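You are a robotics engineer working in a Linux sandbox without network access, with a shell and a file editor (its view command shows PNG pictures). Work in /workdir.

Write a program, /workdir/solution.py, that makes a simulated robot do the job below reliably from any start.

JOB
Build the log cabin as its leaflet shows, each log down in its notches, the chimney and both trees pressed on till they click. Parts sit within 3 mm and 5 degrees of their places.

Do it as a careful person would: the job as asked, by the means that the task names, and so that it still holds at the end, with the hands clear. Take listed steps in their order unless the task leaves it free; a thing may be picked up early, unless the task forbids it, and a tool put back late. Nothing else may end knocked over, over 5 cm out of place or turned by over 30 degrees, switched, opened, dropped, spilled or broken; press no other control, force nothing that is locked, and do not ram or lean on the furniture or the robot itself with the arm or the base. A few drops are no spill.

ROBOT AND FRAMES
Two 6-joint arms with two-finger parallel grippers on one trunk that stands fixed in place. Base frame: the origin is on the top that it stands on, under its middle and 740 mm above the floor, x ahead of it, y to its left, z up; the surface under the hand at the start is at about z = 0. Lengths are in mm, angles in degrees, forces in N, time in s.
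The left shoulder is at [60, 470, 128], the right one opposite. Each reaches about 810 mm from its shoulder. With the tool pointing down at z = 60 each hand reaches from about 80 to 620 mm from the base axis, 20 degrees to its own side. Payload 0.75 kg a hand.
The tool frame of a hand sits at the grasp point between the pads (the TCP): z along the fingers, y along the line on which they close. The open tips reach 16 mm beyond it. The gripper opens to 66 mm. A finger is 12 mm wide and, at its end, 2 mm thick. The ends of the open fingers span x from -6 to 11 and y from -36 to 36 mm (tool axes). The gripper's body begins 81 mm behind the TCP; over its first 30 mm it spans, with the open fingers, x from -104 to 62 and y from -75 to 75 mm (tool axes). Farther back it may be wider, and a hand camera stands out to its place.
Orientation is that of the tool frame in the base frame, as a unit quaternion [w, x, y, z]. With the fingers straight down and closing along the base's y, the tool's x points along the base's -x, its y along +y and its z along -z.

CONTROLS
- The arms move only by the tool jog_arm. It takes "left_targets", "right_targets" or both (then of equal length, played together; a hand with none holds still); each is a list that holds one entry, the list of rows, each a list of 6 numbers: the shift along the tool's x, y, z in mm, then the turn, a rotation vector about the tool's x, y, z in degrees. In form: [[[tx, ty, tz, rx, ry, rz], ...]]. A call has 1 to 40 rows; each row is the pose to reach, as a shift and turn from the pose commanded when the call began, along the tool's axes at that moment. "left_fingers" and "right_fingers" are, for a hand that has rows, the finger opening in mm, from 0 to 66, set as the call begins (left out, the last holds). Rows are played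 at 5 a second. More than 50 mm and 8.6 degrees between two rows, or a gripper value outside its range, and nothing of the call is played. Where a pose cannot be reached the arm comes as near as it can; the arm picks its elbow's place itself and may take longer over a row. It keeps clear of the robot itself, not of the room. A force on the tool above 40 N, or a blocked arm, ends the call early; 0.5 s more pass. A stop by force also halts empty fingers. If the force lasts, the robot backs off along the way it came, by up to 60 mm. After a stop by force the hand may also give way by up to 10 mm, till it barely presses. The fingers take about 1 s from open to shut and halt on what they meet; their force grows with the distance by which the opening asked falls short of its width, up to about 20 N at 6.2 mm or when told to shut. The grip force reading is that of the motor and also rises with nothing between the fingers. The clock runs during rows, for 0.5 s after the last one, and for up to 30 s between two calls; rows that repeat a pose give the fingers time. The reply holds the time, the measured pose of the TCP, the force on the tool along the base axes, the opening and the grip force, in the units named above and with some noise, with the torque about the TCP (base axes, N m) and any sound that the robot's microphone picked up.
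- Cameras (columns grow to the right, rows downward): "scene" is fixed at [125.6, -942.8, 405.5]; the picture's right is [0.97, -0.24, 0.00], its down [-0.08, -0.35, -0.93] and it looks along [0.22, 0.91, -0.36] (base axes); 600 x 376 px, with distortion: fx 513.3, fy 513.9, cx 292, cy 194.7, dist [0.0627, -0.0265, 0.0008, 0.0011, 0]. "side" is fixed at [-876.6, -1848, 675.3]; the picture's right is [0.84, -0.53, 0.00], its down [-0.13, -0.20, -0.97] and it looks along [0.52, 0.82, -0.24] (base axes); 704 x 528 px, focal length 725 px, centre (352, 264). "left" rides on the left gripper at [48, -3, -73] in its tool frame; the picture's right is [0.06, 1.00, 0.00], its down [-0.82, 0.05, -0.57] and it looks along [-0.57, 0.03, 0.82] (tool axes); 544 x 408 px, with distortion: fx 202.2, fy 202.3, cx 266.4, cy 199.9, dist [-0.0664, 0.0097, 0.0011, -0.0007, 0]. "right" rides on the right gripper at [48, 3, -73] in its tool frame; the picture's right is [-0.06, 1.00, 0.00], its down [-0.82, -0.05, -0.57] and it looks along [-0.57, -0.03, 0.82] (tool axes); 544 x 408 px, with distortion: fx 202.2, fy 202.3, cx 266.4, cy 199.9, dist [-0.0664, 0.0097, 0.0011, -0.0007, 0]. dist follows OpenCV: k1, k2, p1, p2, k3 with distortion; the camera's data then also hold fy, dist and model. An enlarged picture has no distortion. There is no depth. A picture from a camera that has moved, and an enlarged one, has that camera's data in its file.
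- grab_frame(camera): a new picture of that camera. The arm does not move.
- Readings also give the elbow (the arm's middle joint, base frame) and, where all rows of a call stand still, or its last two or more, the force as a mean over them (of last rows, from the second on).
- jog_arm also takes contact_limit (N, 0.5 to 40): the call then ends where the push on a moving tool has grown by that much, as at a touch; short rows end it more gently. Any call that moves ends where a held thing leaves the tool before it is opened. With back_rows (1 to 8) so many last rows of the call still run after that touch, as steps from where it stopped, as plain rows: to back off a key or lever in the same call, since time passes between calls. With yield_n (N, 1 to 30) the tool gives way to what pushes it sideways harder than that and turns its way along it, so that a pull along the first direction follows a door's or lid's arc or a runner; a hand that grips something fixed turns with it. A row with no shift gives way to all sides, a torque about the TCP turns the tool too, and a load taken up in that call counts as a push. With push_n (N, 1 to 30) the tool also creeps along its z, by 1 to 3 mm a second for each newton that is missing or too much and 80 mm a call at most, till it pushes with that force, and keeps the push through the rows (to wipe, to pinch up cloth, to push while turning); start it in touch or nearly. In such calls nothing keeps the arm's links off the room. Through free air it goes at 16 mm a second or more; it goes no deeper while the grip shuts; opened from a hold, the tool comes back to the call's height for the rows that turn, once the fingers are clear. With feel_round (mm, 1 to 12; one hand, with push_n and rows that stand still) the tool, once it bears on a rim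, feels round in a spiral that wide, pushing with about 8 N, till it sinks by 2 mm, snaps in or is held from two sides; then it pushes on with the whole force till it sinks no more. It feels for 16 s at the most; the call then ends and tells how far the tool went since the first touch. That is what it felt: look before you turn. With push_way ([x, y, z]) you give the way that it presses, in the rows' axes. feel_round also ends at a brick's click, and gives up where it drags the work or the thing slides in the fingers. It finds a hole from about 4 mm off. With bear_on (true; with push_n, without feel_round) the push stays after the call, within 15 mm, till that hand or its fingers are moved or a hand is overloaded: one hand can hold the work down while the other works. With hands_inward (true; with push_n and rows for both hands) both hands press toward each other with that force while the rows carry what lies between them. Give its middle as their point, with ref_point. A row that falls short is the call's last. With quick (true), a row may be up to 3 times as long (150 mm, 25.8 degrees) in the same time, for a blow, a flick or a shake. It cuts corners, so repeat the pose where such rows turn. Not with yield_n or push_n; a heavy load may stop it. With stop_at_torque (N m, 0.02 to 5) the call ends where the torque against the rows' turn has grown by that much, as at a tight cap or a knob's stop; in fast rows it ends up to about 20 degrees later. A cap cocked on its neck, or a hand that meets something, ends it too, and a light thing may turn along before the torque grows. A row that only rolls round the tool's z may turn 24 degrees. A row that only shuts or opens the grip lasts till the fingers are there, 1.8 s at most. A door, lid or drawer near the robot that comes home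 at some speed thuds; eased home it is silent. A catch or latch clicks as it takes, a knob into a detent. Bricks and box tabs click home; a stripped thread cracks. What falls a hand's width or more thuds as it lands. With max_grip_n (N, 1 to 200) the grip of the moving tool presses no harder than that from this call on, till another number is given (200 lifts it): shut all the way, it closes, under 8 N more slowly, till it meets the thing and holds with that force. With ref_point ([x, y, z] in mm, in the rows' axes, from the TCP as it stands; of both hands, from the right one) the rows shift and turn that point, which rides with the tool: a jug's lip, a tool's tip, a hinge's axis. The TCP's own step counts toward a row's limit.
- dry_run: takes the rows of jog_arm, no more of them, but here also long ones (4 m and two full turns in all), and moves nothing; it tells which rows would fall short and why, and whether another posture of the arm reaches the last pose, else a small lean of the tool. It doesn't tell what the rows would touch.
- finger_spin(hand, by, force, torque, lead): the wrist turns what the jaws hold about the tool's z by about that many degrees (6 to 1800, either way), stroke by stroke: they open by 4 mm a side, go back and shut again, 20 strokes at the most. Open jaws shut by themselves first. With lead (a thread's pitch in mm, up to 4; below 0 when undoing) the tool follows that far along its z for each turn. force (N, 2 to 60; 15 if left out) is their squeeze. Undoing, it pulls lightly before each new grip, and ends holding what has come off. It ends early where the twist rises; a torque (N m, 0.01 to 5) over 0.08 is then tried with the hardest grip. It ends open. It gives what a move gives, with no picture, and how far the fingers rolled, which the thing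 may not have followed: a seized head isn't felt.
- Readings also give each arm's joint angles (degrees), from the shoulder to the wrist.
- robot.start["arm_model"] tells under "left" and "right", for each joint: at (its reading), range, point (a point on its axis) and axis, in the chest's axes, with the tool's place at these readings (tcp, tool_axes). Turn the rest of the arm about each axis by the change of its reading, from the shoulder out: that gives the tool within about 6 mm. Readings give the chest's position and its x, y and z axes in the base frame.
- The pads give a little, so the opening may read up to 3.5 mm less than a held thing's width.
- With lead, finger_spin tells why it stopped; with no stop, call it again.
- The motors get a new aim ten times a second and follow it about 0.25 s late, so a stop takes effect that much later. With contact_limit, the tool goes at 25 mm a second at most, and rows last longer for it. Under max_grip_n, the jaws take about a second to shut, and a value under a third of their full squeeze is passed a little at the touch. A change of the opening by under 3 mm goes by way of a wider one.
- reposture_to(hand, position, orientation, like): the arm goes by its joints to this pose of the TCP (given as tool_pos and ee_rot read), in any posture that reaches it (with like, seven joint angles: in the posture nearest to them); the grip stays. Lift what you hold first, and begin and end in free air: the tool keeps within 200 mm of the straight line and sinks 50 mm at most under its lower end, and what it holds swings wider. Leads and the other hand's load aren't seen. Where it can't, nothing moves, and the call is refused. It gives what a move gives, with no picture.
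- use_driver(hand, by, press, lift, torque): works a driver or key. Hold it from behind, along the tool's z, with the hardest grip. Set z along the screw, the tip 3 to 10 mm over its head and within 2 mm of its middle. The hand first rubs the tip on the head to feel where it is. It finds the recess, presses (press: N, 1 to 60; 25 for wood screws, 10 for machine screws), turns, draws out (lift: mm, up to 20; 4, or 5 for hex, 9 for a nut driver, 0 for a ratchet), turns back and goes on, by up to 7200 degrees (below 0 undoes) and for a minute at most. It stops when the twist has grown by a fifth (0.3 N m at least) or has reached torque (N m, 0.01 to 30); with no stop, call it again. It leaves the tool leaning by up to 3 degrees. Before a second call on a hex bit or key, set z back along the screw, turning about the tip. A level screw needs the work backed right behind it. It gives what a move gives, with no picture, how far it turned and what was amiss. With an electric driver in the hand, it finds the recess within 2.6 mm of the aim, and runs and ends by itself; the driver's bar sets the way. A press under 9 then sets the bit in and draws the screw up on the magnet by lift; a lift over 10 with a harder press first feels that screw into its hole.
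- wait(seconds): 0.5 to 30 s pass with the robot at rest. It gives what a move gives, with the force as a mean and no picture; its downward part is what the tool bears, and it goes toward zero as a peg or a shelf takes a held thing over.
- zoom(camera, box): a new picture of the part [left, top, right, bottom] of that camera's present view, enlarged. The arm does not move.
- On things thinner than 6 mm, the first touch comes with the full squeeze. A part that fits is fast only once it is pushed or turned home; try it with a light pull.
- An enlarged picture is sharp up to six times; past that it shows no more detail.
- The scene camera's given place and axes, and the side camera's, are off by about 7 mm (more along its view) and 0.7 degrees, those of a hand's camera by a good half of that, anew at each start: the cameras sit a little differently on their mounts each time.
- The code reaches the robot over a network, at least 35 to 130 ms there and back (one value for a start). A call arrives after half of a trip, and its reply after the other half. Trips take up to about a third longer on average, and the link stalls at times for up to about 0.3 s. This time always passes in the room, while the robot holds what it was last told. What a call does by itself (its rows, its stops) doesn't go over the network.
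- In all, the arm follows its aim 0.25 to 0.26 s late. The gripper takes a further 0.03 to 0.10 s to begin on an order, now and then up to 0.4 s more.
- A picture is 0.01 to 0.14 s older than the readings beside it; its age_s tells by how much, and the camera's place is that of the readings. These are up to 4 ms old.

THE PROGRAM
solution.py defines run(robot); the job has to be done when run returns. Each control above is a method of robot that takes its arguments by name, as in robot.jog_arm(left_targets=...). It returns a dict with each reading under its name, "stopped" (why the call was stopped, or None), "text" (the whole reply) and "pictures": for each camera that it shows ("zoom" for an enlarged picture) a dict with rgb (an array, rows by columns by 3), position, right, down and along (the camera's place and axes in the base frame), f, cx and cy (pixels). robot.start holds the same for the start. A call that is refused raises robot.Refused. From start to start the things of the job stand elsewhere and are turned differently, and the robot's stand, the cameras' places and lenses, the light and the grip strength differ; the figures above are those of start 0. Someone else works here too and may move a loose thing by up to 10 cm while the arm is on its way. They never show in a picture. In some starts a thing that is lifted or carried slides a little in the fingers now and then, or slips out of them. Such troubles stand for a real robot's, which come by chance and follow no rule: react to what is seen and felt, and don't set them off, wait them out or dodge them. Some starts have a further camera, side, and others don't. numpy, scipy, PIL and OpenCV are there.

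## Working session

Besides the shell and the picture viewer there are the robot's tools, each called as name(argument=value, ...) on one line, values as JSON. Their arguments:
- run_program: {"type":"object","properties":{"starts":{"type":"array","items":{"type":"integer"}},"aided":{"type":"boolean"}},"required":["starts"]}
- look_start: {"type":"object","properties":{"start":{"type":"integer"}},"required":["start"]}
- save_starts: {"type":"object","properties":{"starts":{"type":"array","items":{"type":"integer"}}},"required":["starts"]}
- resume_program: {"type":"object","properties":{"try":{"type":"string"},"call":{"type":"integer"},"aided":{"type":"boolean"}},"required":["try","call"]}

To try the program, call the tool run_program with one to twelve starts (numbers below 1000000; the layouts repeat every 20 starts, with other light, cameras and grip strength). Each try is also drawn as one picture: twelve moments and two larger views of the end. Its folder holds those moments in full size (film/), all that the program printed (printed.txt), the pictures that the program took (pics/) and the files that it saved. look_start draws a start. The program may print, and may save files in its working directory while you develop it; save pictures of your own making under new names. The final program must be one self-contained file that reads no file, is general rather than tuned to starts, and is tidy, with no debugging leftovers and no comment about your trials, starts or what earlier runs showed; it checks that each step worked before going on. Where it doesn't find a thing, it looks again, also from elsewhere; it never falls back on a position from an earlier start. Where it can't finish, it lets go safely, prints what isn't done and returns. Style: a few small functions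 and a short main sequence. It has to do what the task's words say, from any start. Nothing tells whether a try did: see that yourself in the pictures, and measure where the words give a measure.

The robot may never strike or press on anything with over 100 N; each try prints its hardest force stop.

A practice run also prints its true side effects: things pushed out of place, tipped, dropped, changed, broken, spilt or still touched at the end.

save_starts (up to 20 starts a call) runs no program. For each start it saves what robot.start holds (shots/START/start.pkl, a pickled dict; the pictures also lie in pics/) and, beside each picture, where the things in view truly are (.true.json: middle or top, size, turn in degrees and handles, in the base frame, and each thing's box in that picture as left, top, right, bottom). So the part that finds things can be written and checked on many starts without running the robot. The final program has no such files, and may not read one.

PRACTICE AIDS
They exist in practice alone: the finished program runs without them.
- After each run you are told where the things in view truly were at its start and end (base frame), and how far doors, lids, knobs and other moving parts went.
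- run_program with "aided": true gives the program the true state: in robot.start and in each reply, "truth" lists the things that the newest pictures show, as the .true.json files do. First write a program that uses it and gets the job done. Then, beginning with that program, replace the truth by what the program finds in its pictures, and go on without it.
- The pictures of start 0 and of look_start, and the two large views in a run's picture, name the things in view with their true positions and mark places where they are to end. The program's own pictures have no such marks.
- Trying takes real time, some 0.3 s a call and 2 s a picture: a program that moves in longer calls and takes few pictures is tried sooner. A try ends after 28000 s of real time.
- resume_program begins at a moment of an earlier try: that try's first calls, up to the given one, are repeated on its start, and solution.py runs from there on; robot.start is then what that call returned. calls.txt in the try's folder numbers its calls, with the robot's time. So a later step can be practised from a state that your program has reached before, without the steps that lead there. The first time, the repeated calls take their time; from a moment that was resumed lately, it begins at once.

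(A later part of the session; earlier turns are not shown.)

run_program(starts=[100,101,102,103,104,105,106,107,108,109])

```text
start 100: the program ran to its end; ended at 864 s after 635 calls; force stops 0; side effects: none; picture: runs/029_start100/film.png
truly, at the start (base frame, mm): cabin base middle [328.0, 45.0, 15.0], turned -96.0 degrees; long log middle [221.0, 298.0, 21.0], turned -86.0 degrees; long log middle [274.0, 301.0, 21.0], turned -86.0 degrees; short log middle [210.0, 478.0, 21.0], turned -86.0 degrees; short log middle [263.0, 481.0, 21.0], turned -86.0 degrees; long log middle [327.0, 305.0, 21.0], turned -86.0 degrees; long log middle [380.0, 308.0, 21.0], turned -86.0 degrees; short log middle [316.0, 484.0, 21.0], turned -86.0 degrees; short log middle [369.0, 487.0, 21.0], turned -86.0 degrees; long log middle [433.0, 311.0, 21.0], turned -86.0 degrees; long log middle [486.0, 314.0, 21.0], turned -86.0 degrees; gable middle [429.0, 491.0, 37.0], turned -86.0 degrees; gable middle [470.0, -240.0, 37.0], turned -104.0 degrees; ridge pole middle [430.0, -406.0, 16.0], turned -104.0 degrees; cabin door panel middle [338.0, -188.0, 35.0], turned -104.0 degrees; cabin roof middle [309.0, -371.0, 46.0], turned -104.0 degrees
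truly, at the end (base frame, mm): cabin base middle [328.0, 45.0, 15.0], turned -96.0 degrees; long log middle [311.0, 46.0, 53.0], turned -96.0 degrees; long log middle [310.0, 47.0, 30.0], turned -96.0 degrees; short log middle [342.0, -17.0, 65.0], turned -6.0 degrees; short log middle [354.0, 103.0, 65.0], turned -6.0 degrees; long log middle [311.0, 48.0, 77.0], turned -96.0 degrees; long log middle [385.0, 39.0, 77.0], turned -96.0 degrees; short log middle [342.0, -16.0, 42.0], turned -5.0 degrees; short log middle [354.0, 102.0, 42.0], turned 174.0 degrees; long log middle [385.0, 40.0, 53.0], turned -96.0 degrees; long log middle [386.0, 40.0, 30.0], turned -96.0 degrees; gable middle [354.0, 102.0, 105.0], turned -6.0 degrees; gable middle [341.0, -16.0, 105.0], turned 174.0 degrees; ridge pole middle [347.0, 43.0, 126.0], turned -96.0 degrees; cabin door panel middle [290.0, 50.0, 44.0], turned 84.0 degrees; cabin roof middle [347.0, 43.0, 127.0], turned -96.0 degrees
The cabin is built.

start 101: the program ran to its end; ended at 930 s after 710 calls; force stops 0; side effects: none; picture: runs/029_start101/film.png
truly, at the start (base frame, mm): cabin base middle [287.0, 36.0, 15.0], turned -97.0 degrees; long log middle [209.0, 280.0, 21.0], turned -87.0 degrees; long log middle [262.0, 283.0, 21.0], turned -87.0 degrees; short log middle [199.0, 459.0, 21.0], turned -87.0 degrees; short log middle [252.0, 463.0, 21.0], turned -87.0 degrees; long log middle [315.0, 286.0, 21.0], turned -87.0 degrees; long log middle [368.0, 289.0, 21.0], turned -87.0 degrees; short log middle [304.0, 466.0, 21.0], turned -87.0 degrees; short log middle [357.0, 469.0, 21.0], turned -87.0 degrees; long log middle [421.0, 292.0, 21.0], turned -87.0 degrees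; long log middle [474.0, 295.0, 21.0], turned -87.0 degrees; gable middle [418.0, 472.0, 37.0], turned -87.0 degrees; gable middle [453.0, -233.0, 37.0], turned -94.0 degrees; ridge pole middle [440.0, -403.0, 16.0], turned -94.0 degrees; cabin door panel middle [315.0, -203.0, 35.0], turned -94.0 degrees; cabin roof middle [316.0, -388.0, 46.0], turned -94.0 degrees
truly, at the end (base frame, mm): cabin base middle [287.0, 36.0, 15.0], turned -97.0 degrees; long log middle [269.0, 39.0, 30.0], turned -96.0 degrees; long log middle [269.0, 38.0, 53.0], turned -97.0 degrees; short log middle [299.0, -25.0, 65.0], turned -7.0 degrees; short log middle [314.0, 94.0, 65.0], turned -7.0 degrees; long log middle [269.0, 38.0, 77.0], turned -97.0 degrees; long log middle [344.0, 30.0, 77.0], turned -97.0 degrees; short log middle [299.0, -26.0, 42.0], turned -6.0 degrees; short log middle [313.0, 93.0, 42.0], turned -6.0 degrees; long log middle [344.0, 30.0, 30.0], turned -96.0 degrees; long log middle [343.0, 29.0, 53.0], turned -97.0 degrees; gable middle [313.0, 94.0, 105.0], turned -7.0 degrees; gable middle [299.0, -25.0, 105.0], turned 173.0 degrees; ridge pole middle [307.0, 35.0, 126.0], turned -97.0 degrees; cabin door panel middle [249.0, 41.0, 44.0], turned 84.0 degrees; cabin roof middle [306.0, 34.0, 127.0], turned -97.0 degrees
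The cabin is built.

start 102: the program ran to its end; ended at 886 s after 629 calls; force stops 0; side effects: none; picture: runs/029_start102/film.png
truly, at the start (base frame, mm): cabin base middle [304.0, 33.0, 15.0], turned -88.0 degrees; long log middle [216.0, 276.0, 21.0], turned -94.0 degrees; long log middle [269.0, 272.0, 21.0], turned -94.0 degrees; short log middle [228.0, 456.0, 21.0], turned -94.0 degrees; short log middle [281.0, 452.0, 21.0], turned -94.0 degrees; long log middle [322.0, 269.0, 21.0], turned -94.0 degrees; long log middle [374.0, 265.0, 21.0], turned -94.0 degrees; short log middle [334.0, 448.0, 21.0], turned -94.0 degrees; short log middle [387.0, 444.0, 21.0], turned -94.0 degrees; long log middle [427.0, 261.0, 21.0], turned -94.0 degrees; long log middle [480.0, 257.0, 21.0], turned -94.0 degrees; gable middle [448.0, 440.0, 37.0], turned -94.0 degrees; gable middle [488.0, -213.0, 37.0], turned -91.0 degrees; ridge pole middle [484.0, -383.0, 16.0], turned -91.0 degrees; cabin door panel middle [349.0, -190.0, 35.0], turned -91.0 degrees; cabin roof middle [360.0, -375.0, 46.0], turned -91.0 degrees
truly, at the end (base frame, mm): cabin base middle [304.0, 33.0, 15.0], turned -88.0 degrees; long log middle [286.0, 33.0, 53.0], turned -88.0 degrees; long log middle [286.0, 32.0, 30.0], turned -88.0 degrees; short log middle [326.0, -26.0, 65.0], turned -178.0 degrees; short log middle [321.0, 94.0, 65.0], turned -177.0 degrees; long log middle [287.0, 33.0, 77.0], turned -88.0 degrees; long log middle [361.0, 36.0, 77.0], turned -88.0 degrees; short log middle [325.0, -26.0, 42.0], turned -178.0 degrees; short log middle [321.0, 94.0, 42.0], turned 1.0 degrees; long log middle [360.0, 35.0, 53.0], turned -88.0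 degrees; long log middle [361.0, 35.0, 30.0], turned -88.0 degrees; gable middle [322.0, 94.0, 105.0], turned 2.0 degrees; gable middle [327.0, -25.0, 105.0], turned -178.0 degrees; ridge pole middle [325.0, 35.0, 126.0], turned -88.0 degrees; cabin door panel middle [266.0, 31.0, 44.0], turned -88.0 degrees; cabin roof middle [324.0, 34.0, 127.0], turned -88.0 degrees
The step with a short log is taken up again: stopped in row 9 (left hand): the held thing left the tool; the commanded pose is now the measured one
The cabin is built.

start 103: the program ran to its end; ended at 1030 s after 719 calls; force stops 0; side effects: none; picture: runs/029_start103/film.png
truly, at the start (base frame, mm): cabin base middle [336.0, 36.0, 15.0], turned -84.0 degrees; long log middle [230.0, 302.0, 21.0], turned -88.0 degrees; long log middle [283.0, 304.0, 21.0], turned -88.0 degrees; short log middle [225.0, 482.0, 21.0], turned -88.0 degrees; short log middle [278.0, 484.0, 21.0], turned -88.0 degrees; long log middle [336.0, 305.0, 21.0], turned -88.0 degrees; long log middle [389.0, 307.0, 21.0], turned -88.0 degrees; short log middle [331.0, 485.0, 21.0], turned -88.0 degrees; short log middle [384.0, 487.0, 21.0], turned -88.0 degrees; long log middle [442.0, 308.0, 21.0], turned -88.0 degrees; long log middle [495.0, 310.0, 21.0], turned -88.0 degrees; gable middle [445.0, 489.0, 37.0], turned -88.0 degrees; gable middle [476.0, -180.0, 37.0], turned -91.0 degrees; ridge pole middle [474.0, -350.0, 16.0], turned -91.0 degrees; cabin door panel middle [337.0, -159.0, 35.0], turned -91.0 degrees; cabin roof middle [349.0, -344.0, 46.0], turned -91.0 degrees
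truly, at the end (base frame, mm): cabin base middle [336.0, 36.0, 15.0], turned -84.0 degrees; long log middle [318.0, 33.0, 53.0], turned -83.0 degrees; long log middle [318.0, 34.0, 30.0], turned -84.0 degrees; short log middle [363.0, -21.0, 65.0], turned -173.0 degrees; short log middle [349.0, 97.0, 65.0], turned -173.0 degrees; long log middle [319.0, 34.0, 77.0], turned -83.0 degrees; long log middle [394.0, 43.0, 77.0], turned -83.0 degrees; short log middle [362.0, -22.0, 42.0], turned -173.0 degrees; short log middle [348.0, 97.0, 42.0], turned -174.0 degrees; long log middle [393.0, 42.0, 53.0], turned -83.0 degrees; long log middle [392.0, 42.0, 30.0], turned -84.0 degrees; gable middle [348.0, 99.0, 105.0], turned -173.0 degrees; gable middle [363.0, -20.0, 105.0], turned -173.0 degrees; ridge pole middle [356.0, 39.0, 126.0], turned -83.0 degrees; cabin door panel middle [298.0, 32.0, 44.0], turned -84.0 degrees; cabin roof middle [356.0, 39.0, 127.0], turned -83.0 degrees
The step with a tree is taken up again: the tree did not click
The cabin is built.

start 104: the program ran to its end; ended at 4295 s after 1971 calls; force stops 0; side effects: none; picture: runs/029_start104/film.png
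truly, at the start (base frame, mm): cabin base middle [312.0, 44.0, 15.0], turned -95.0 degrees; long log middle [212.0, 335.0, 21.0], turned -96.0 degrees; long log middle [264.0, 329.0, 21.0], turned -96.0 degrees; short log middle [230.0, 514.0, 21.0], turned -96.0 degrees; short log middle [283.0, 509.0, 21.0], turned -96.0 degrees; long log middle [317.0, 324.0, 21.0], turned -96.0 degrees; long log middle [370.0, 319.0, 21.0], turned -96.0 degrees; short log middle [336.0, 503.0, 21.0], turned -96.0 degrees; short log middle [388.0, 498.0, 21.0], turned -96.0 degrees; long log middle [422.0, 313.0, 21.0], turned -96.0 degrees; long log middle [475.0, 308.0, 21.0], turned -96.0 degrees; gable middle [449.0, 491.0, 37.0], turned -96.0 degrees; gable middle [466.0, -211.0, 37.0], turned -88.0 degrees; ridge pole middle [471.0, -381.0, 16.0], turned -88.0 degrees; cabin door panel middle [325.0, -195.0, 35.0], turned -88.0 degrees; cabin roof middle [345.0, -380.0, 46.0], turned -88.0 degrees
truly, at the end (base frame, mm): cabin base middle [312.0, 44.0, 15.0], turned -95.0 degrees; long log middle [204.0, 336.0, 21.0], turned -101.0 degrees; long log middle [217.0, 279.0, 20.0], turned -101.0 degrees; short log middle [326.0, -17.0, 66.0], turned 175.0 degrees; short log middle [337.0, 103.0, 66.0], turned -5.0 degrees; long log middle [295.0, 46.0, 30.0], turned -95.0 degrees; long log middle [295.0, 45.0, 54.0], turned -95.0 degrees; short log middle [327.0, -17.0, 42.0], turned 176.0 degrees; short log middle [337.0, 102.0, 42.0], turned -4.0 degrees; long log middle [369.0, 41.0, 54.0], turned -95.0 degrees; long log middle [369.0, 40.0, 30.0], turned -94.0 degrees; gable middle [449.0, 491.0, 37.0], turned -96.0 degrees; gable middle [466.0, -211.0, 37.0],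 turned -88.0 degrees; ridge pole middle [471.0, -381.0, 16.0], turned -88.0 degrees; cabin door panel middle [325.0, -195.0, 35.0], turned -88.0 degrees; cabin roof middle [345.0, -380.0, 46.0], turned -88.0 degrees
The step with a long log is taken up again: stopped in row 11 (left hand): the held thing left the tool; the commanded pose is now the measured one
The step with a long log is taken up again: no long log is to be seen
The step with a long log is taken up again: no long log is to be seen
The step with a long log is taken up again: no long log is to be seen
The step with a long log is taken up again: no long log is to be seen
The step with a long log is taken up again: no long log is to be seen
The step with a long log is taken up again: no long log is to be seen
The step with a long log is taken up again: no long log is to be seen
The step with a long log is taken up again: no long log is to be seen
The step with a long log is taken up again: no long log is to be seen
The step with a long log is taken up again: no long log is to be seen
The step with a long log is taken up again: no long log is to be seen
The step with a long log is taken up again: no long log is to be seen
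The step with a long log is taken up again: no long log is to be seen
The step with a long log is taken up again: no long log is to be seen
Not done: long log, long log, gable, gable, ridge pole, door, roof, chimney, tree, tree

start 105: the program ran to its end; ended at 781 s after 587 calls; force stops 0; side effects: none; picture: runs/029_start105/film.png
truly, at the start (base frame, mm): cabin base middle [360.0, 43.0, 15.0], turned -90.0 degrees; long log middle [217.0, 286.0, 21.0], turned -92.0 degrees; long log middle [270.0, 285.0, 21.0], turned -92.0 degrees; short log middle [222.0, 466.0, 21.0], turned -92.0 degrees; short log middle [275.0, 464.0, 21.0], turned -92.0 degrees; long log middle [323.0, 283.0, 21.0], turned -92.0 degrees; long log middle [376.0, 281.0, 21.0], turned -92.0 degrees; short log middle [328.0, 463.0, 21.0], turned -92.0 degrees; short log middle [381.0, 461.0, 21.0], turned -92.0 degrees; long log middle [429.0, 279.0, 21.0], turned -92.0 degrees; long log middle [482.0, 278.0, 21.0], turned -92.0 degrees; gable middle [442.0, 459.0, 37.0], turned -92.0 degrees; gable middle [447.0, -170.0, 37.0], turned -85.0 degrees; ridge pole middle [461.0, -339.0, 16.0], turned -85.0 degrees; cabin door panel middle [305.0, -162.0, 35.0], turned -85.0 degrees; cabin roof middle [336.0, -345.0, 46.0], turned -85.0 degrees
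truly, at the end (base frame, mm): cabin base middle [360.0, 43.0, 15.0], turned -90.0 degrees; long log middle [344.0, 42.0, 77.0], turned -89.0 degrees; long log middle [343.0, 42.0, 53.0], turned -89.0 degrees; short log middle [382.0, -17.0, 65.0], turned -180.0 degrees; short log middle [380.0, 103.0, 65.0], turned -180.0 degrees; long log middle [342.0, 42.0, 30.0], turned -90.0 degrees; long log middle [418.0, 43.0, 77.0], turned -89.0 degrees; short log middle [381.0, -17.0, 42.0], turned -180.0 degrees; short log middle [381.0, 103.0, 42.0], turned -179.0 degrees; long log middle [418.0, 43.0, 53.0], turned -89.0 degrees; long log middle [419.0, 44.0, 30.0], turned -89.0 degrees; gable middle [380.0, 104.0, 105.0], turned -179.0 degrees; gable middle [382.0, -16.0, 105.0], turned -179.0 degrees; ridge pole middle [382.0, 43.0, 126.0], turned -89.0 degrees; cabin door panel middle [322.0, 43.0, 44.0], turned 90.0 degrees; cabin roof middle [381.0, 43.0, 127.0], turned -89.0 degrees
The cabin is built.

start 106: the program ran to its end; ended at 975 s after 711 calls; force stops 0; side effects: none; picture: runs/029_start106/film.png
truly, at the start (base frame, mm): cabin base middle [372.0, 37.0, 15.0], turned -92.0 degrees; long log middle [215.0, 279.0, 21.0], turned -85.0 degrees; long log middle [267.0, 284.0, 21.0], turned -85.0 degrees; short log middle [199.0, 459.0, 21.0], turned -85.0 degrees; short log middle [251.0, 463.0, 21.0], turned -85.0 degrees; long log middle [320.0, 289.0, 21.0], turned -85.0 degrees; long log middle [373.0, 293.0, 21.0], turned -85.0 degrees; short log middle [304.0, 468.0, 21.0], turned -85.0 degrees; short log middle [357.0, 473.0, 21.0], turned -85.0 degrees; long log middle [426.0, 298.0, 21.0], turned -85.0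 degrees; long log middle [478.0, 303.0, 21.0], turned -85.0 degrees; gable middle [418.0, 478.0, 37.0], turned -85.0 degrees; gable middle [456.0, -174.0, 37.0], turned -89.0 degrees; ridge pole middle [458.0, -344.0, 16.0], turned -89.0 degrees; cabin door panel middle [315.0, -156.0, 35.0], turned -89.0 degrees; cabin roof middle [333.0, -341.0, 46.0], turned -89.0 degrees
truly, at the end (base frame, mm): cabin base middle [372.0, 38.0, 15.0], turned -92.0 degrees; long log middle [355.0, 38.0, 77.0], turned -93.0 degrees; long log middle [429.0, 34.0, 77.0], turned 87.0 degrees; short log middle [389.0, -24.0, 65.0], turned 178.0 degrees; short log middle [395.0, 96.0, 65.0], turned -2.0 degrees; long log middle [355.0, 38.0, 53.0], turned -93.0 degrees; long log middle [429.0, 34.0, 53.0], turned 87.0 degrees; short log middle [390.0, -24.0, 42.0], turned 178.0 degrees; short log middle [394.0, 96.0, 42.0], turned -2.0 degrees; long log middle [430.0, 36.0, 30.0], turned -92.0 degrees; long log middle [355.0, 39.0, 30.0], turned -92.0 degrees; gable middle [395.0, 96.0, 105.0], turned -3.0 degrees; gable middle [390.0, -23.0, 105.0], turned 178.0 degrees; ridge pole middle [393.0, 37.0, 126.0], turned -92.0 degrees; cabin door panel middle [334.0, 40.0, 44.0], turned 88.0 degrees; cabin roof middle [392.0, 36.0, 127.0], turned -92.0 degrees
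The step with a long log is taken up again: stopped in row 13 (left hand): the held thing left the tool; the commanded pose is now the measured one
The cabin is built.

start 107: the program ran to its end; ended at 966 s after 676 calls; force stops 0; side effects: none; picture: runs/029_start107/film.png
truly, at the start (base frame, mm): cabin base middle [341.0, 40.0, 15.0], turned -96.0 degrees; long log middle [218.0, 299.0, 21.0], turned -94.0 degrees; long log middle [271.0, 296.0, 21.0], turned -94.0 degrees; short log middle [230.0, 479.0, 21.0], turned -94.0 degrees; short log middle [283.0, 476.0, 21.0], turned -94.0 degrees; long log middle [324.0, 293.0, 21.0], turned -94.0 degrees; long log middle [377.0, 289.0, 21.0], turned -94.0 degrees; short log middle [336.0, 472.0, 21.0], turned -94.0 degrees; short log middle [389.0, 469.0, 21.0], turned -94.0 degrees; long log middle [430.0, 286.0, 21.0], turned -94.0 degrees; long log middle [483.0, 282.0, 21.0], turned -94.0 degrees; gable middle [449.0, 465.0, 37.0], turned -94.0 degrees; gable middle [454.0, -190.0, 37.0], turned -88.0 degrees; ridge pole middle [460.0, -359.0, 16.0], turned -88.0 degrees; cabin door panel middle [313.0, -175.0, 35.0], turned -88.0 degrees; cabin roof middle [335.0, -359.0, 46.0], turned -88.0 degrees
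truly, at the end (base frame, mm): cabin base middle [341.0, 39.0, 15.0], turned -96.0 degrees; long log middle [323.0, 41.0, 77.0], turned -95.0 degrees; long log middle [324.0, 40.0, 53.0], turned -96.0 degrees; short log middle [355.0, -23.0, 65.0], turned 175.0 degrees; short log middle [367.0, 96.0, 65.0], turned 175.0 degrees; long log middle [324.0, 41.0, 30.0], turned -95.0 degrees; long log middle [398.0, 34.0, 77.0], turned -95.0 degrees; short log middle [356.0, -22.0, 42.0], turned 175.0 degrees; short log middle [367.0, 97.0, 42.0], turned 174.0 degrees; long log middle [398.0, 33.0, 53.0], turned -96.0 degrees; long log middle [399.0, 35.0, 30.0], turned -95.0 degrees; gable middle [367.0, 97.0, 105.0], turned 174.0 degrees; gable middle [356.0, -22.0, 105.0], turned 175.0 degrees; ridge pole middle [361.0, 37.0, 126.0], turned -96.0 degrees; cabin door panel middle [303.0, 43.0, 44.0], turned 84.0 degrees; cabin roof middle [362.0, 39.0, 127.0], turned -96.0 degrees
The step with a short log is taken up again: the short log is not where it was
The cabin is built.

start 108: the program ran to its end; ended at 932 s after 655 calls; force stops 0; side effects: none; picture: runs/029_start108/film.png
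truly, at the start (base frame, mm): cabin base middle [354.0, 39.0, 15.0], turned -95.0 degrees; long log middle [212.0, 287.0, 21.0], turned -90.0 degrees; long log middle [265.0, 287.0, 21.0], turned -90.0 degrees; short log middle [213.0, 467.0, 21.0], turned -90.0 degrees; short log middle [266.0, 467.0, 21.0], turned -90.0 degrees; long log middle [318.0, 286.0, 21.0], turned -90.0 degrees; long log middle [371.0, 286.0, 21.0], turned -90.0 degrees; short log middle [319.0, 466.0, 21.0], turned -90.0 degrees; short log middle [372.0, 466.0, 21.0], turned -90.0 degrees; long log middle [424.0, 286.0, 21.0], turned -90.0 degrees; long log middle [477.0, 286.0, 21.0], turned -90.0 degrees; gable middle [433.0, 466.0, 37.0], turned -90.0 degrees; gable middle [474.0, -193.0, 37.0], turned -90.0 degrees; ridge pole middle [475.0, -363.0, 16.0], turned -90.0 degrees; cabin door panel middle [334.0, -174.0, 35.0], turned -90.0 degrees; cabin roof middle [350.0, -359.0, 46.0], turned -90.0 degrees
truly, at the end (base frame, mm): cabin base middle [354.0, 39.0, 15.0], turned -95.0 degrees; long log middle [337.0, 41.0, 77.0], turned -95.0 degrees; long log middle [338.0, 39.0, 53.0], turned -95.0 degrees; short log middle [369.0, -23.0, 65.0], turned 175.0 degrees; short log middle [380.0, 96.0, 65.0], turned -5.0 degrees; long log middle [337.0, 40.0, 30.0], turned -95.0 degrees; long log middle [412.0, 34.0, 77.0], turned -95.0 degrees; short log middle [370.0, -22.0, 42.0], turned 176.0 degrees; short log middle [379.0, 97.0, 42.0], turned -5.0 degrees; long log middle [412.0, 34.0, 30.0], turned -95.0 degrees; long log middle [411.0, 34.0, 53.0], turned -95.0 degrees; gable middle [379.0, 97.0, 105.0], turned -5.0 degrees; gable middle [369.0, -22.0, 105.0], turned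 175.0 degrees; ridge pole middle [375.0, 37.0, 126.0], turned -95.0 degrees; cabin door panel middle [316.0, 42.0, 44.0], turned 85.0 degrees; cabin roof middle [374.0, 37.0, 127.0], turned -95.0 degrees
The step with a long log is taken up again: the long log is not where it was
The cabin is built.

start 109: the program ran to its end; ended at 1261 s after 889 calls; force stops 0; side effects: none; picture: runs/029_start109/film.png
truly, at the start (base frame, mm): cabin base middle [343.0, 45.0, 15.0], turned -91.0 degrees; long log middle [205.0, 268.0, 21.0], turned -89.0 degrees; long log middle [258.0, 268.0, 21.0], turned -89.0 degrees; short log middle [203.0, 448.0, 21.0], turned -89.0 degrees; short log middle [256.0, 448.0, 21.0], turned -89.0 degrees; long log middle [311.0, 269.0, 21.0], turned -89.0 degrees; long log middle [364.0, 270.0, 21.0], turned -89.0 degrees; short log middle [309.0, 449.0, 21.0], turned -89.0 degrees; short log middle [362.0, 450.0, 21.0], turned -89.0 degrees; long log middle [417.0, 270.0, 21.0], turned -89.0 degrees; long log middle [470.0, 271.0, 21.0], turned -89.0 degrees; gable middle [423.0, 450.0, 37.0], turned -89.0 degrees; gable middle [472.0, -201.0, 37.0], turned -94.0 degrees; ridge pole middle [460.0, -371.0, 16.0], turned -94.0 degrees; cabin door panel middle [333.0, -171.0, 35.0], turned -94.0 degrees; cabin roof middle [336.0, -357.0, 46.0], turned -94.0 degrees
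truly, at the end (base frame, mm): cabin base middle [343.0, 45.0, 15.0], turned -91.0 degrees; long log middle [326.0, 44.0, 77.0], turned -91.0 degrees; long log middle [326.0, 45.0, 53.0], turned -91.0 degrees; short log middle [363.0, -15.0, 65.0], turned -1.0 degrees; short log middle [365.0, 105.0, 65.0], turned -1.0 degrees; long log middle [326.0, 45.0, 30.0], turned -91.0 degrees; long log middle [401.0, 43.0, 77.0], turned -91.0 degrees; short log middle [363.0, -16.0, 42.0], turned 180.0 degrees; short log middle [365.0, 104.0, 42.0], turned 0.0 degrees; long log middle [400.0, 44.0, 30.0], turned -91.0 degrees; long log middle [401.0, 44.0, 53.0], turned 89.0 degrees; gable middle [364.0, 105.0, 105.0], turned -1.0 degrees; gable middle [362.0, -16.0, 105.0], turned 179.0 degrees; ridge pole middle [362.0, 43.0, 126.0], turned -91.0 degrees; cabin door panel middle [305.0, 46.0, 44.0], turned 89.0 degrees; cabin roof middle [363.0, 43.0, 127.0], turned -91.0 degrees
The step with a long log is taken up again: stopped in row 1 (left hand): the held thing left the tool; the commanded pose is now the measured one
The cabin is built.
```

```bash
cd /workdir; ls runs/029_start104 runs/029_start104/pics | head -20; ls runs/029_start104/pics | wc -l; ls runs/029_start104/pics | tail -4; grep -n -i "stop\|left the" runs/029_start104/calls.txt | head; cat runs/029_start104/pics/$(ls runs/029_start104/pics | grep json | sed -n 100p)
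```

```text
runs/029_start104:
calls.txt
film
film.png
pics
printed.txt
solution.py

runs/029_start104/pics:
000_left.json
000_left.png
000_right.json
000_right.png
000_scene.json
000_scene.png
000_side.json
000_side.png
002_right.json
002_right.png
004_right.json
1834
996_zoom.json
996_zoom.png
998_zoom.json
998_zoom.png
{"position": [220.0, -100.5, 339.1], "right": [-0.1473, 0.9884, -0.038], "down": [0.8048, 0.1421, 0.5762], "along": [0.5749, 0.0543, -0.8164], "f": 202.2, "cx": 266.4, "cy": 199.9, "fy": 202.3, "dist": [-0.0664, 0.0097, 0.0011, -0.0007, 0], "model": "radial", "age_s": 0.115}
```

View /workdir/runs/029_start104/film.png

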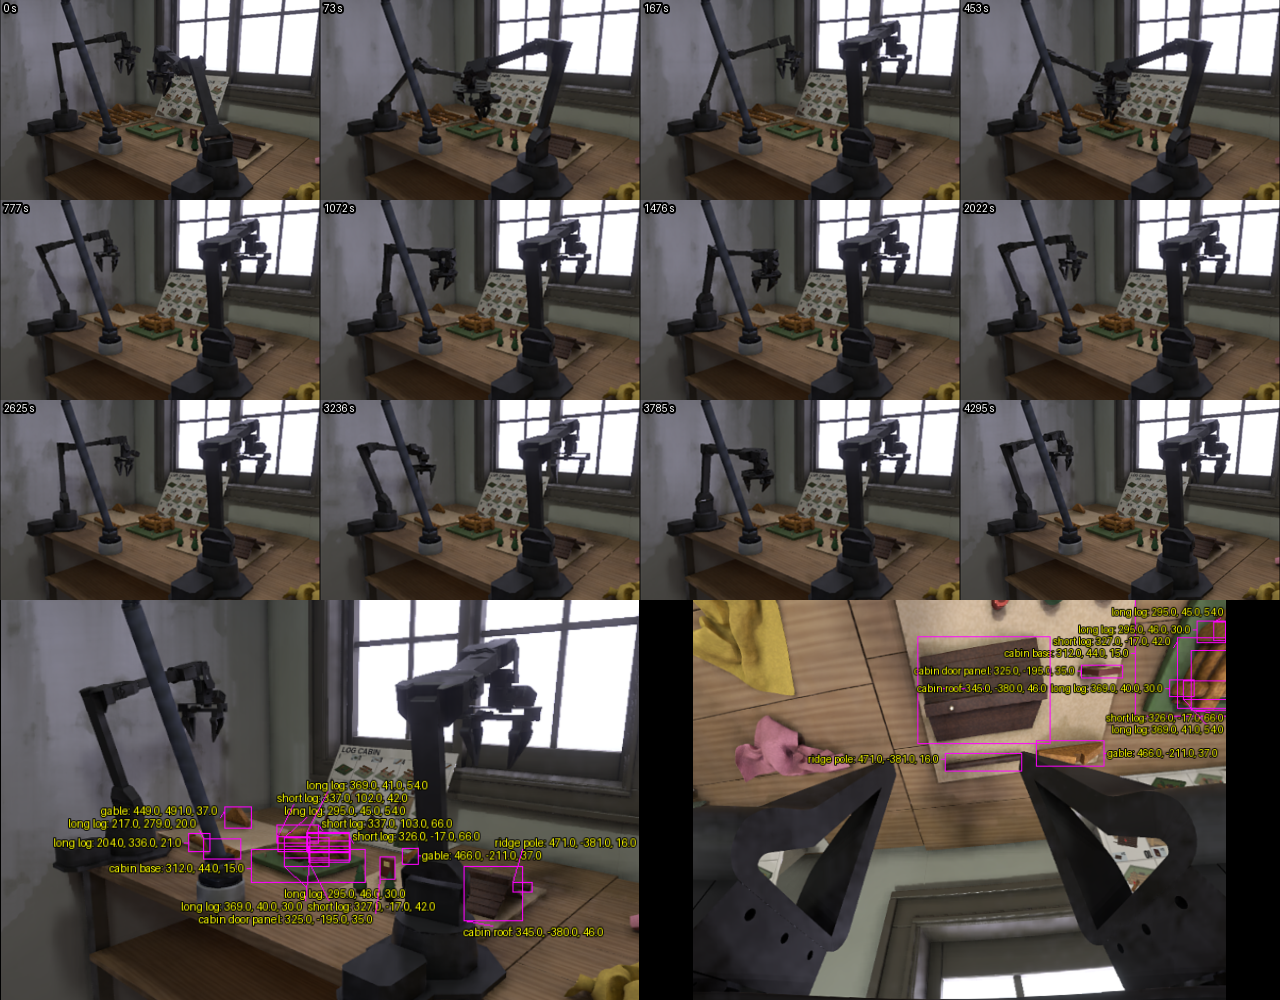

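```bash
cd /workdir && awk '$2>380 && $2<900 && $4!="jog_arm"' runs/029_start104/calls.txt | awk '{printf "%s:%s:%s ",$1,int($2),substr($4,1,1)}'; echo; ls runs/029_start104/pics | grep png | sort -n | awk -F_ '$1>400 && $1<480' | tr '\n' ' '
```

```text
204:388:g 206:391:g 208:393:g 214:405:z 215:406:g 217:407:z 218:408:g 222:414:z 223:415:g 226:419:z 227:419:g 229:421:z 230:421:g 233:425:z 234:425:g 236:429:g 238:432:g 240:434:g 244:443:z 245:443:g 247:445:z 248:445:g 251:449:z 252:450:g 254:451:z 255:452:g 258:455:z 259:455:g 261:460:g 263:462:g 265:464:g 270:476:z 271:476:g 273:478:z 274:478:g 277:483:z 278:483:g 280:485:z 281:485:g 284:488:z 285:488:g 287:493:g 289:496:g 291:498:g 296:507:z 297:508:g 299:509:z 300:510:g 304:516:z 305:517:g 307:519:z 308:519:g 311:522:z 312:522:g 314:526:g 316:529:g 318:531:g 323:540:z 324:541:g 326:542:z 327:543:g 331:549:z 332:550:g 334:552:z 335:552:g 338:555:z 339:555:g 341:560:g 343:563:g 345:565:g 350:575:z 351:575:g 353:577:z 354:577:g 357:582:z 358:582:g 360:584:z 361:584:g 364:587:z 365:588:g 367:589:d 369:594:g 371:596:g 373:598:g 380:618:z 381:618:g 383:620:z 384:620:g 387:624:z 388:625:g 390:627:z 391:627:g 394:630:z 395:630:g 398:637:g 400:640:g 402:642:g 404:646:g 406:648:g 408:651:g 410:655:g 412:657:g 414:660:g 416:662:g 418:666:g 420:668:g 422:671:g 424:677:z 427:686:z 429:689:z 431:696:g 433:700:g 436:708:z 439:717:z 441:721:z 443:729:g 445:734:z 448:743:z 450:747:z 452:754:g 454:759:z 457:767:z 459:771:z 461:777:g 464:784:z 467:794:z 469:797:z 471:804:g 473:808:g 475:811:g 477:814:g 479:817:g 481:820:g 483:824:g 485:827:g 488:835:z 491:844:z 493:848:z 495:855:g 497:862:z 500:870:z 502:874:z 504:882:g 506:888:z 509:897:z 
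401_zoom.png 402_left.png 404_zoom.png 405_left.png 408_zoom.png 409_left.png 414_left.png 416_left.png 418_left.png 425_zoom.png 426_left.png 428_zoom.png 429_left.png 432_zoom.png 433_left.png 436_zoom.png 437_left.png 440_zoom.png 441_left.png 444_left.png 446_left.png 448_left.png 450_left.png 452_left.png 454_right.png 456_right.png 458_right.png 460_right.png 463_right.png 465_right.png 467_left.png 469_left.png 471_zoom.png 474_zoom.png 476_zoom.png 479_left.png 
```

```bash
cd /workdir && cat > dev/pics.py <<'E'
import sys,glob,cv2,numpy as np
run=glob.glob('/workdir/runs/'+sys.argv[1].replace('_','_start'))[0]; ims=[]
fs=sorted(glob.glob(run+'/pics/*.png'),key=lambda f:int(f.split('/')[-1].split('_')[0]))
for n in sys.argv[2:]:
    f=[f for f in fs if int(f.split('/')[-1].split('_')[0])<=int(n)][-1] if int(n)>=0 else fs[int(n)]
    im=cv2.resize(cv2.imread(f)[::-1,::-1],(480,360)); cv2.putText(im,f.split('/')[-1][:-4],(5,20),0,.6,(0,255,255),2); ims.append(im)
while len(ims)%3: ims.append(ims[0]*0)
cv2.imwrite('/tmp/m.png',np.vstack([np.hstack(ims[i:i+3]) for i in range(0,len(ims),3)]))
E
ls runs/029_start104/pics | grep png | sort -n | awk -F_ '$1>479 && $1<540' | tr '\n' ' '; python3 dev/pics.py 029_104 414 444 446 467 469 471 474 476 479
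```

```text
481_left.png 484_zoom.png 487_zoom.png 489_zoom.png 491_left.png 494_zoom.png 497_zoom.png 499_zoom.png 501_left.png 503_zoom.png 506_zoom.png 508_zoom.png 511_left.png 514_zoom.png 517_zoom.png 519_zoom.png 521_left.png 523_right.png 525_right.png 527_right.png 529_right.png 532_right.png 534_right.png 536_left.png 539_zoom.png 
```

View /tmp/m.png

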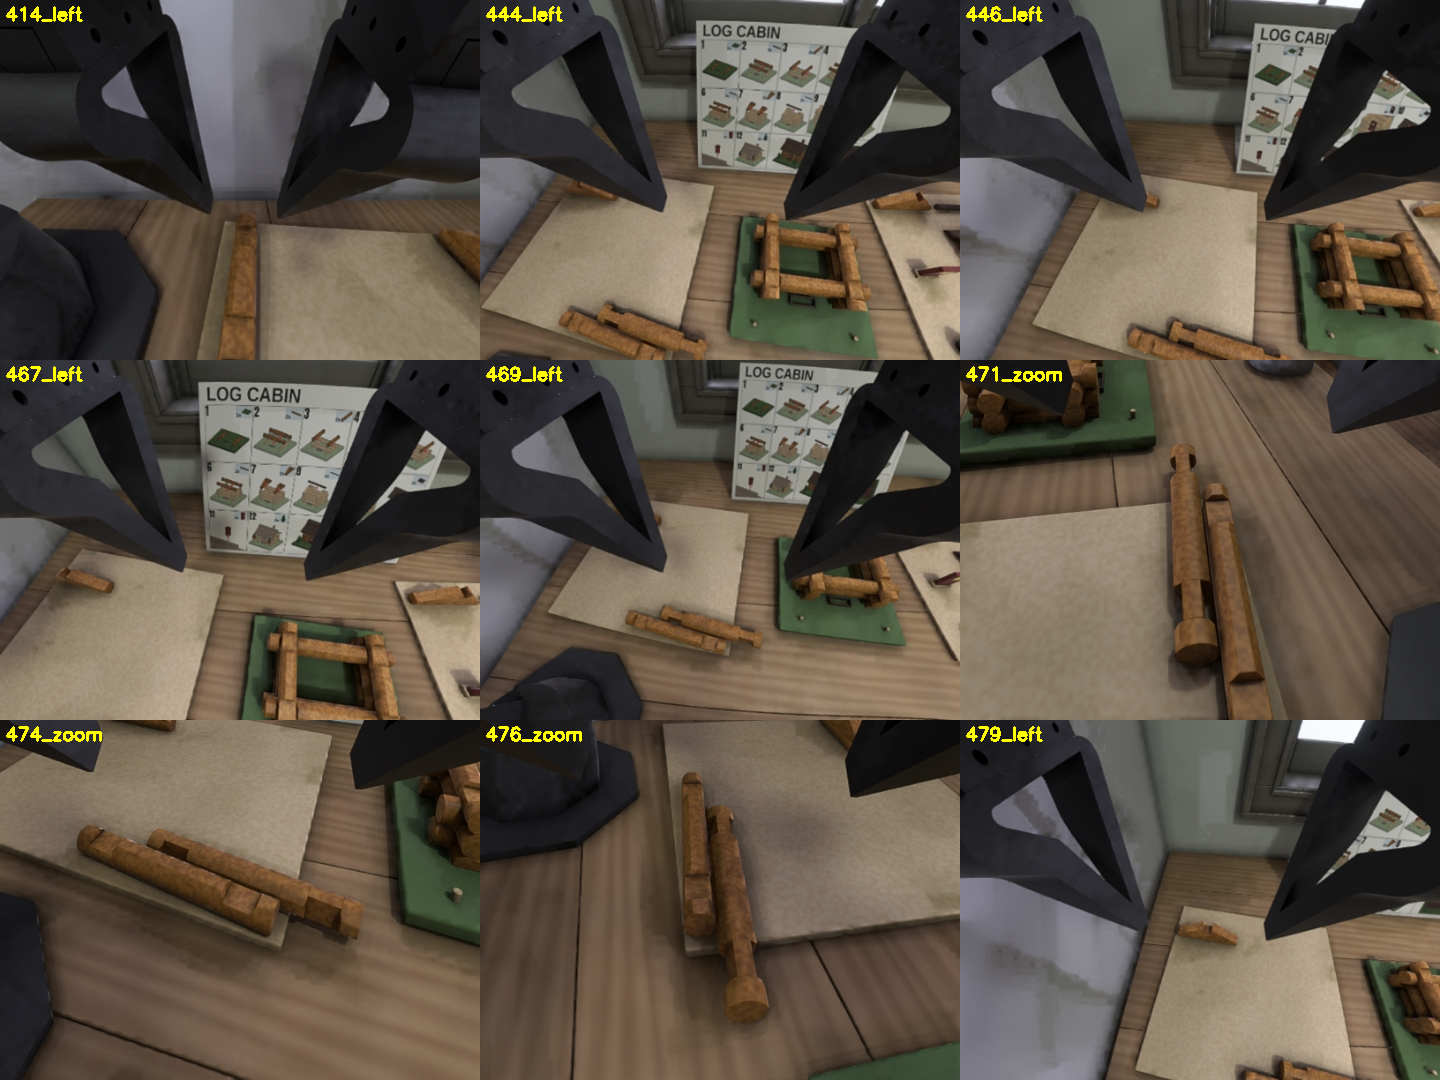

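```bash
cd /workdir && cp solution.py dev/final_029.py; cat dev/x2.py; echo ------; cat dev/rec.py; echo ------; cat dev/tfall.py; echo -----; cat dev/v.sh
```

```text
# forced drops
DROPS = {'gable': 1.5, 'chimney': .7, 'ridge pole': 1, 'roof': .7, 'long log': 2.5, 'short log': 2.5, 'door': .7, 'tree': 1}
_follow, _fill, _due, _rng = Arm.follow, fill, [], []
def fill(bench, seat):
    if not _rng: _rng.append(np.random.default_rng(int(abs(bench.arms[0].colours.sum()) * 1e3)))
    share = DROPS.get(seat.kind.name, 0) / sum(k is seat.kind for k, _ in LEAFLET)
    _due[:] = [1] if _rng[0].random() < share and not seat.attempts else []
    return _fill(bench, seat)
def _f2(self, path, fingers=None, trust=0.0):
    if not (_due and self.load and len(path) > 7): return _follow(self, path, fingers, trust)
    _due.clear(); k = _rng[0].integers(1, len(path) + 1); _follow(self, path[:k], None, 1)
    self.grip(self.width + 8); self.grip(0)
    raise Interrupted(f'FORCED DROP {self.load.kind.name} at {self.pose[:3, 3].round()} width {self.width}')
Arm.follow = _f2
------


# ---- development only
import pickle as _pickle, time as _time
class _Rec:
    def __init__(s, robot):
        s._r = robot; s.start = robot.start; s.Refused = robot.Refused; s.f = open('log.pkl', 'wb'); s.n = 0; s.t = 0
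        s.txt = open('dev.txt', 'w'); s.states = open('states.pkl', 'wb'); s.truth = None
        s.put('start', {}, robot.start)
    def put(s, name, kw, r):
        for v in r.get('pictures', {}).values(): v['n'] = s.n
        q = dict(r); q['pictures'] = {k: dict(v, rgb=cv2.imencode('.png', v['rgb'])[1]) for k, v in r.get('pictures', {}).items()}
        _pickle.dump((name, kw, q), s.f); s.f.flush(); s.t = r.get('time_s', s.t); s.truth = r.get('truth') or s.truth
        if r.get('stopped'): dev('STOP', r['stopped'])
        for line in r['text'].split('\n'):
            if 'sound' in line or 'heard' in line: dev('SOUND', line)
    def __getattr__(s, name):
        def call(**kw):
            r = getattr(s._r, name)(**kw); s.n += 1; s.put(name, kw, r); return r
        return call
np.set_printoptions(precision=2, suppress=True, linewidth=200)
def _fmt(a):
    if isinstance(a, np.ndarray): return '[' + ' '.join(f'{x:.3g}' if abs(x) >= 1 else f'{x:.2f}'.replace('0.', '.') for x in a.ravel().round(2)) + ']'
    return f'{a:.2f}' if isinstance(a, (float, np.floating)) else str(a)
def dev(*a, state=None):
    line = ' '.join([f'{REC.n:4d} {REC.t:4.0f}', *map(_fmt, a)]); print(line, file=REC.txt, flush=True)
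    if state:
        bench, views, part = state
        _pickle.dump(dict(n=REC.n, base=bench.base.pose, part=bench.parts.index(part) if part in bench.parts else -1,
                          parts=[(p.kind.name, p.pose, 'base' if p.rides_on(bench.base) else next((a.side for a in bench.arms if a.load is p), None), p.found) for p in bench.parts], cov=bench.belief.covariance.astype('f4'),
                          seats=[bench.parts.index(s.part) if s.part else -1 for s in bench.seats],
                          arms=[(a.pose, a.camera.local, a.width, a.colours, a.bias, a.readings) for a in bench.arms],
                          views=[(v.n, v.camera.pose) for v in views]), REC.states); REC.states.flush()
_view_init = View.__init__
def _vi(self, picture, *a): _view_init(self, picture, *a); self.n = picture.get('n')
View.__init__ = _vi
_run = run
def run(robot):
    global REC
    REC = _Rec(robot)
    _run(REC)
------
# offline planner test for fallen parts: tfall.py KIND shots... [gap] [v]
exec(open('/workdir/dev/lib.py').read())
_dev=dev
def dev(*a,**k):
    if 'v' in sys.argv and a[0]!='travel': _dev(*a)
def follow(self,path,fingers=None,trust=0):
    self.readings=path[-1]-self.bias.sum(0); self.local=self.chain(self.angles)[0]
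    if fingers: self.spread(fingers)
Arm.follow=follow
kind=globals()[sys.argv[1]]; rng=np.random.default_rng(1)
for s in [int(x) for x in sys.argv[2:] if x.isdigit()]:
  for which in [i for i,(k,_) in enumerate(LEAFLET) if k is kind][-1:]:
    b=true_bench(s); b.seats[-3].parent=next(p for p in b.parts if p.kind is ROOF)
    for a in b.arms: a.reaches=lambda pose,w,a=a: norm(pose[:2,3]-a.points[0,:2])>125+w/2
    for seat in b.seats[:which+1]:
        part=min((p for p in b.loose if p.kind is seat.kind),key=lambda p:norm(p.pose[:2,3]-3*seat.pose[:2,3]+2*b.base.pose[:2,3]))
        if seat is not b.seats[which]: part.put(seat.pose,b.base); seat.part=part
    P=part.pose; out=[]; part.home=shift(*P[:2,3],9)@turn(z=yaw_of(P))
    for trial in range(4 if 'front' in sys.argv else 6):
        while True:
            yaw=rng.uniform(0,360) if kind.clicks else yaw_of(P)+180*(trial%2)+rng.normal()*30
            rests=kind.rests[:5] if 'log' in kind.name or kind in(POLE,ROOF) else kind.rests[1:]
            rest=rests[rng.integers(len(rests))]@kind.nearly[trial//2%len(kind.nearly)]
            part.put(shift(*(P[:2,3]+rng.uniform(.0,.5)*(seat.pose[:2,3]-P[:2,3])+rng.normal(size=2)*15),9)@turn(z=yaw)@rest)
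            if 'gap' in sys.argv:
                sg=-np.sign(P[1,3]); g=rng.uniform(0,5); x=rng.uniform(-70,70); yaw=90*(kind.shape.radius>64 and not kind.clicks)+180*(trial%2)+rng.normal()*4
                for d in range(110,220):
                    part.put(b.base.pose@shift(sg*d,x,0)@turn(z=yaw)@rest)
                    if gap(part,b.base)>g: break
            if 'front' in sys.argv: part.put(b.base.pose@shift(0,-138,0)@turn(z=rng.normal()*10)@kind.rests[1+trial%4])
            if all(gap(part,p)>0 for p in b.standing if p is not part): break
        log=[]; t=time.time(); dev("AT",part.pose[:3,3],"top",part.pose[:3,2],"gap",min(gap(part,p) for p in b.standing if p is not part))
        for a in b.arms: follow(a,[a.posture(lookout(a,280,340*a.sign,290))],66)
        for step in range(7):
          try:
            best=route(b,seat,part)
            if not best:
                c,arm,A,E=min(strokes(b,part),key=itemgetter(0),default=(np.inf,0,0,0))
                if c==np.inf: print('   ',(inv(b.base.pose)@part.pose)[:3].round(2).tolist(),[(p.kind.name,round(gap(p,part))) for p in b.standing if gap(p,part)<20 and p is not part],{tuple((E-A)[:2,3].round().tolist()) for _,_,A,E in strokes(b,part)})
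                if c==np.inf or part.parent: raise Interrupted('no stroke')
                d=E[:3,3]-A[:3,3]; part.put(shift(*d*.92)@part.pose); log.append(f'{arm.side[0]}:push{d[:2].round()}'); continue
            arm,way,hold,op=best; travel(b,arm,arm.backed_off(way@hold,HOVER),op); arm.move(way@hold)
            giv=arm.other.load
            if giv: arm.other.load=None; arm.other.spread(66); arm.other.rise(HOVER)
            arm.load,part.parent,part.local=part,arm,inv(hold); arm.spread(kind.width(hold)); giv or arm.rise(25); log.append(arm.side[0]+':')
            name,g=[(name,g) for name,G in (('seat',[seat.pose]),('stop',stopovers(b,kind)),('meet',meetings(kind)),*zip(('home','clear'),clearings(b,part))) for g in G if can_bring(b,arm,g)][0]
            log[-1]+=name; park(b,arm.other); travel(b,arm,arm.raised(shift(z=30*(name!='meet'))@g@hold,0))
            if name=='seat': break
            if name!='meet': arm.load=None; part.put(shift(z=-4)@g); arm.rise(50)
          except Interrupted as e:
            log.append('FAIL '+str(e)[:12]); import traceback
            if 'way' in str(e):
                tb=e.__traceback__
                while tb.tb_next: tb=tb.tb_next
                L=tb.tb_frame.f_locals; print('   ',L['arm'].side,L['start'][:3,3],L['start'][:3,2],L['pose'][:3,3],L['wanted'],[round(room(L['arm'],L['arm'].chain(a)[0],L['obstacles'],L['width'])) for a in L['way']])
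            break
        for a in b.arms: a.load=None
        out.append('>'.join(log)+f'({time.time()-t:.0f})')
    print(kind.name,s,*out,flush=True)
-----
# v.sh RUN a b [exclude regex]
awk -v a=$2 -v b=$3 '$1>=a && $1<=b' /workdir/runs/$1/dev.txt | grep -Ev "${4:-look |settle|inspect|OVER}" | cut -c1-${W:-175} | uniq
```

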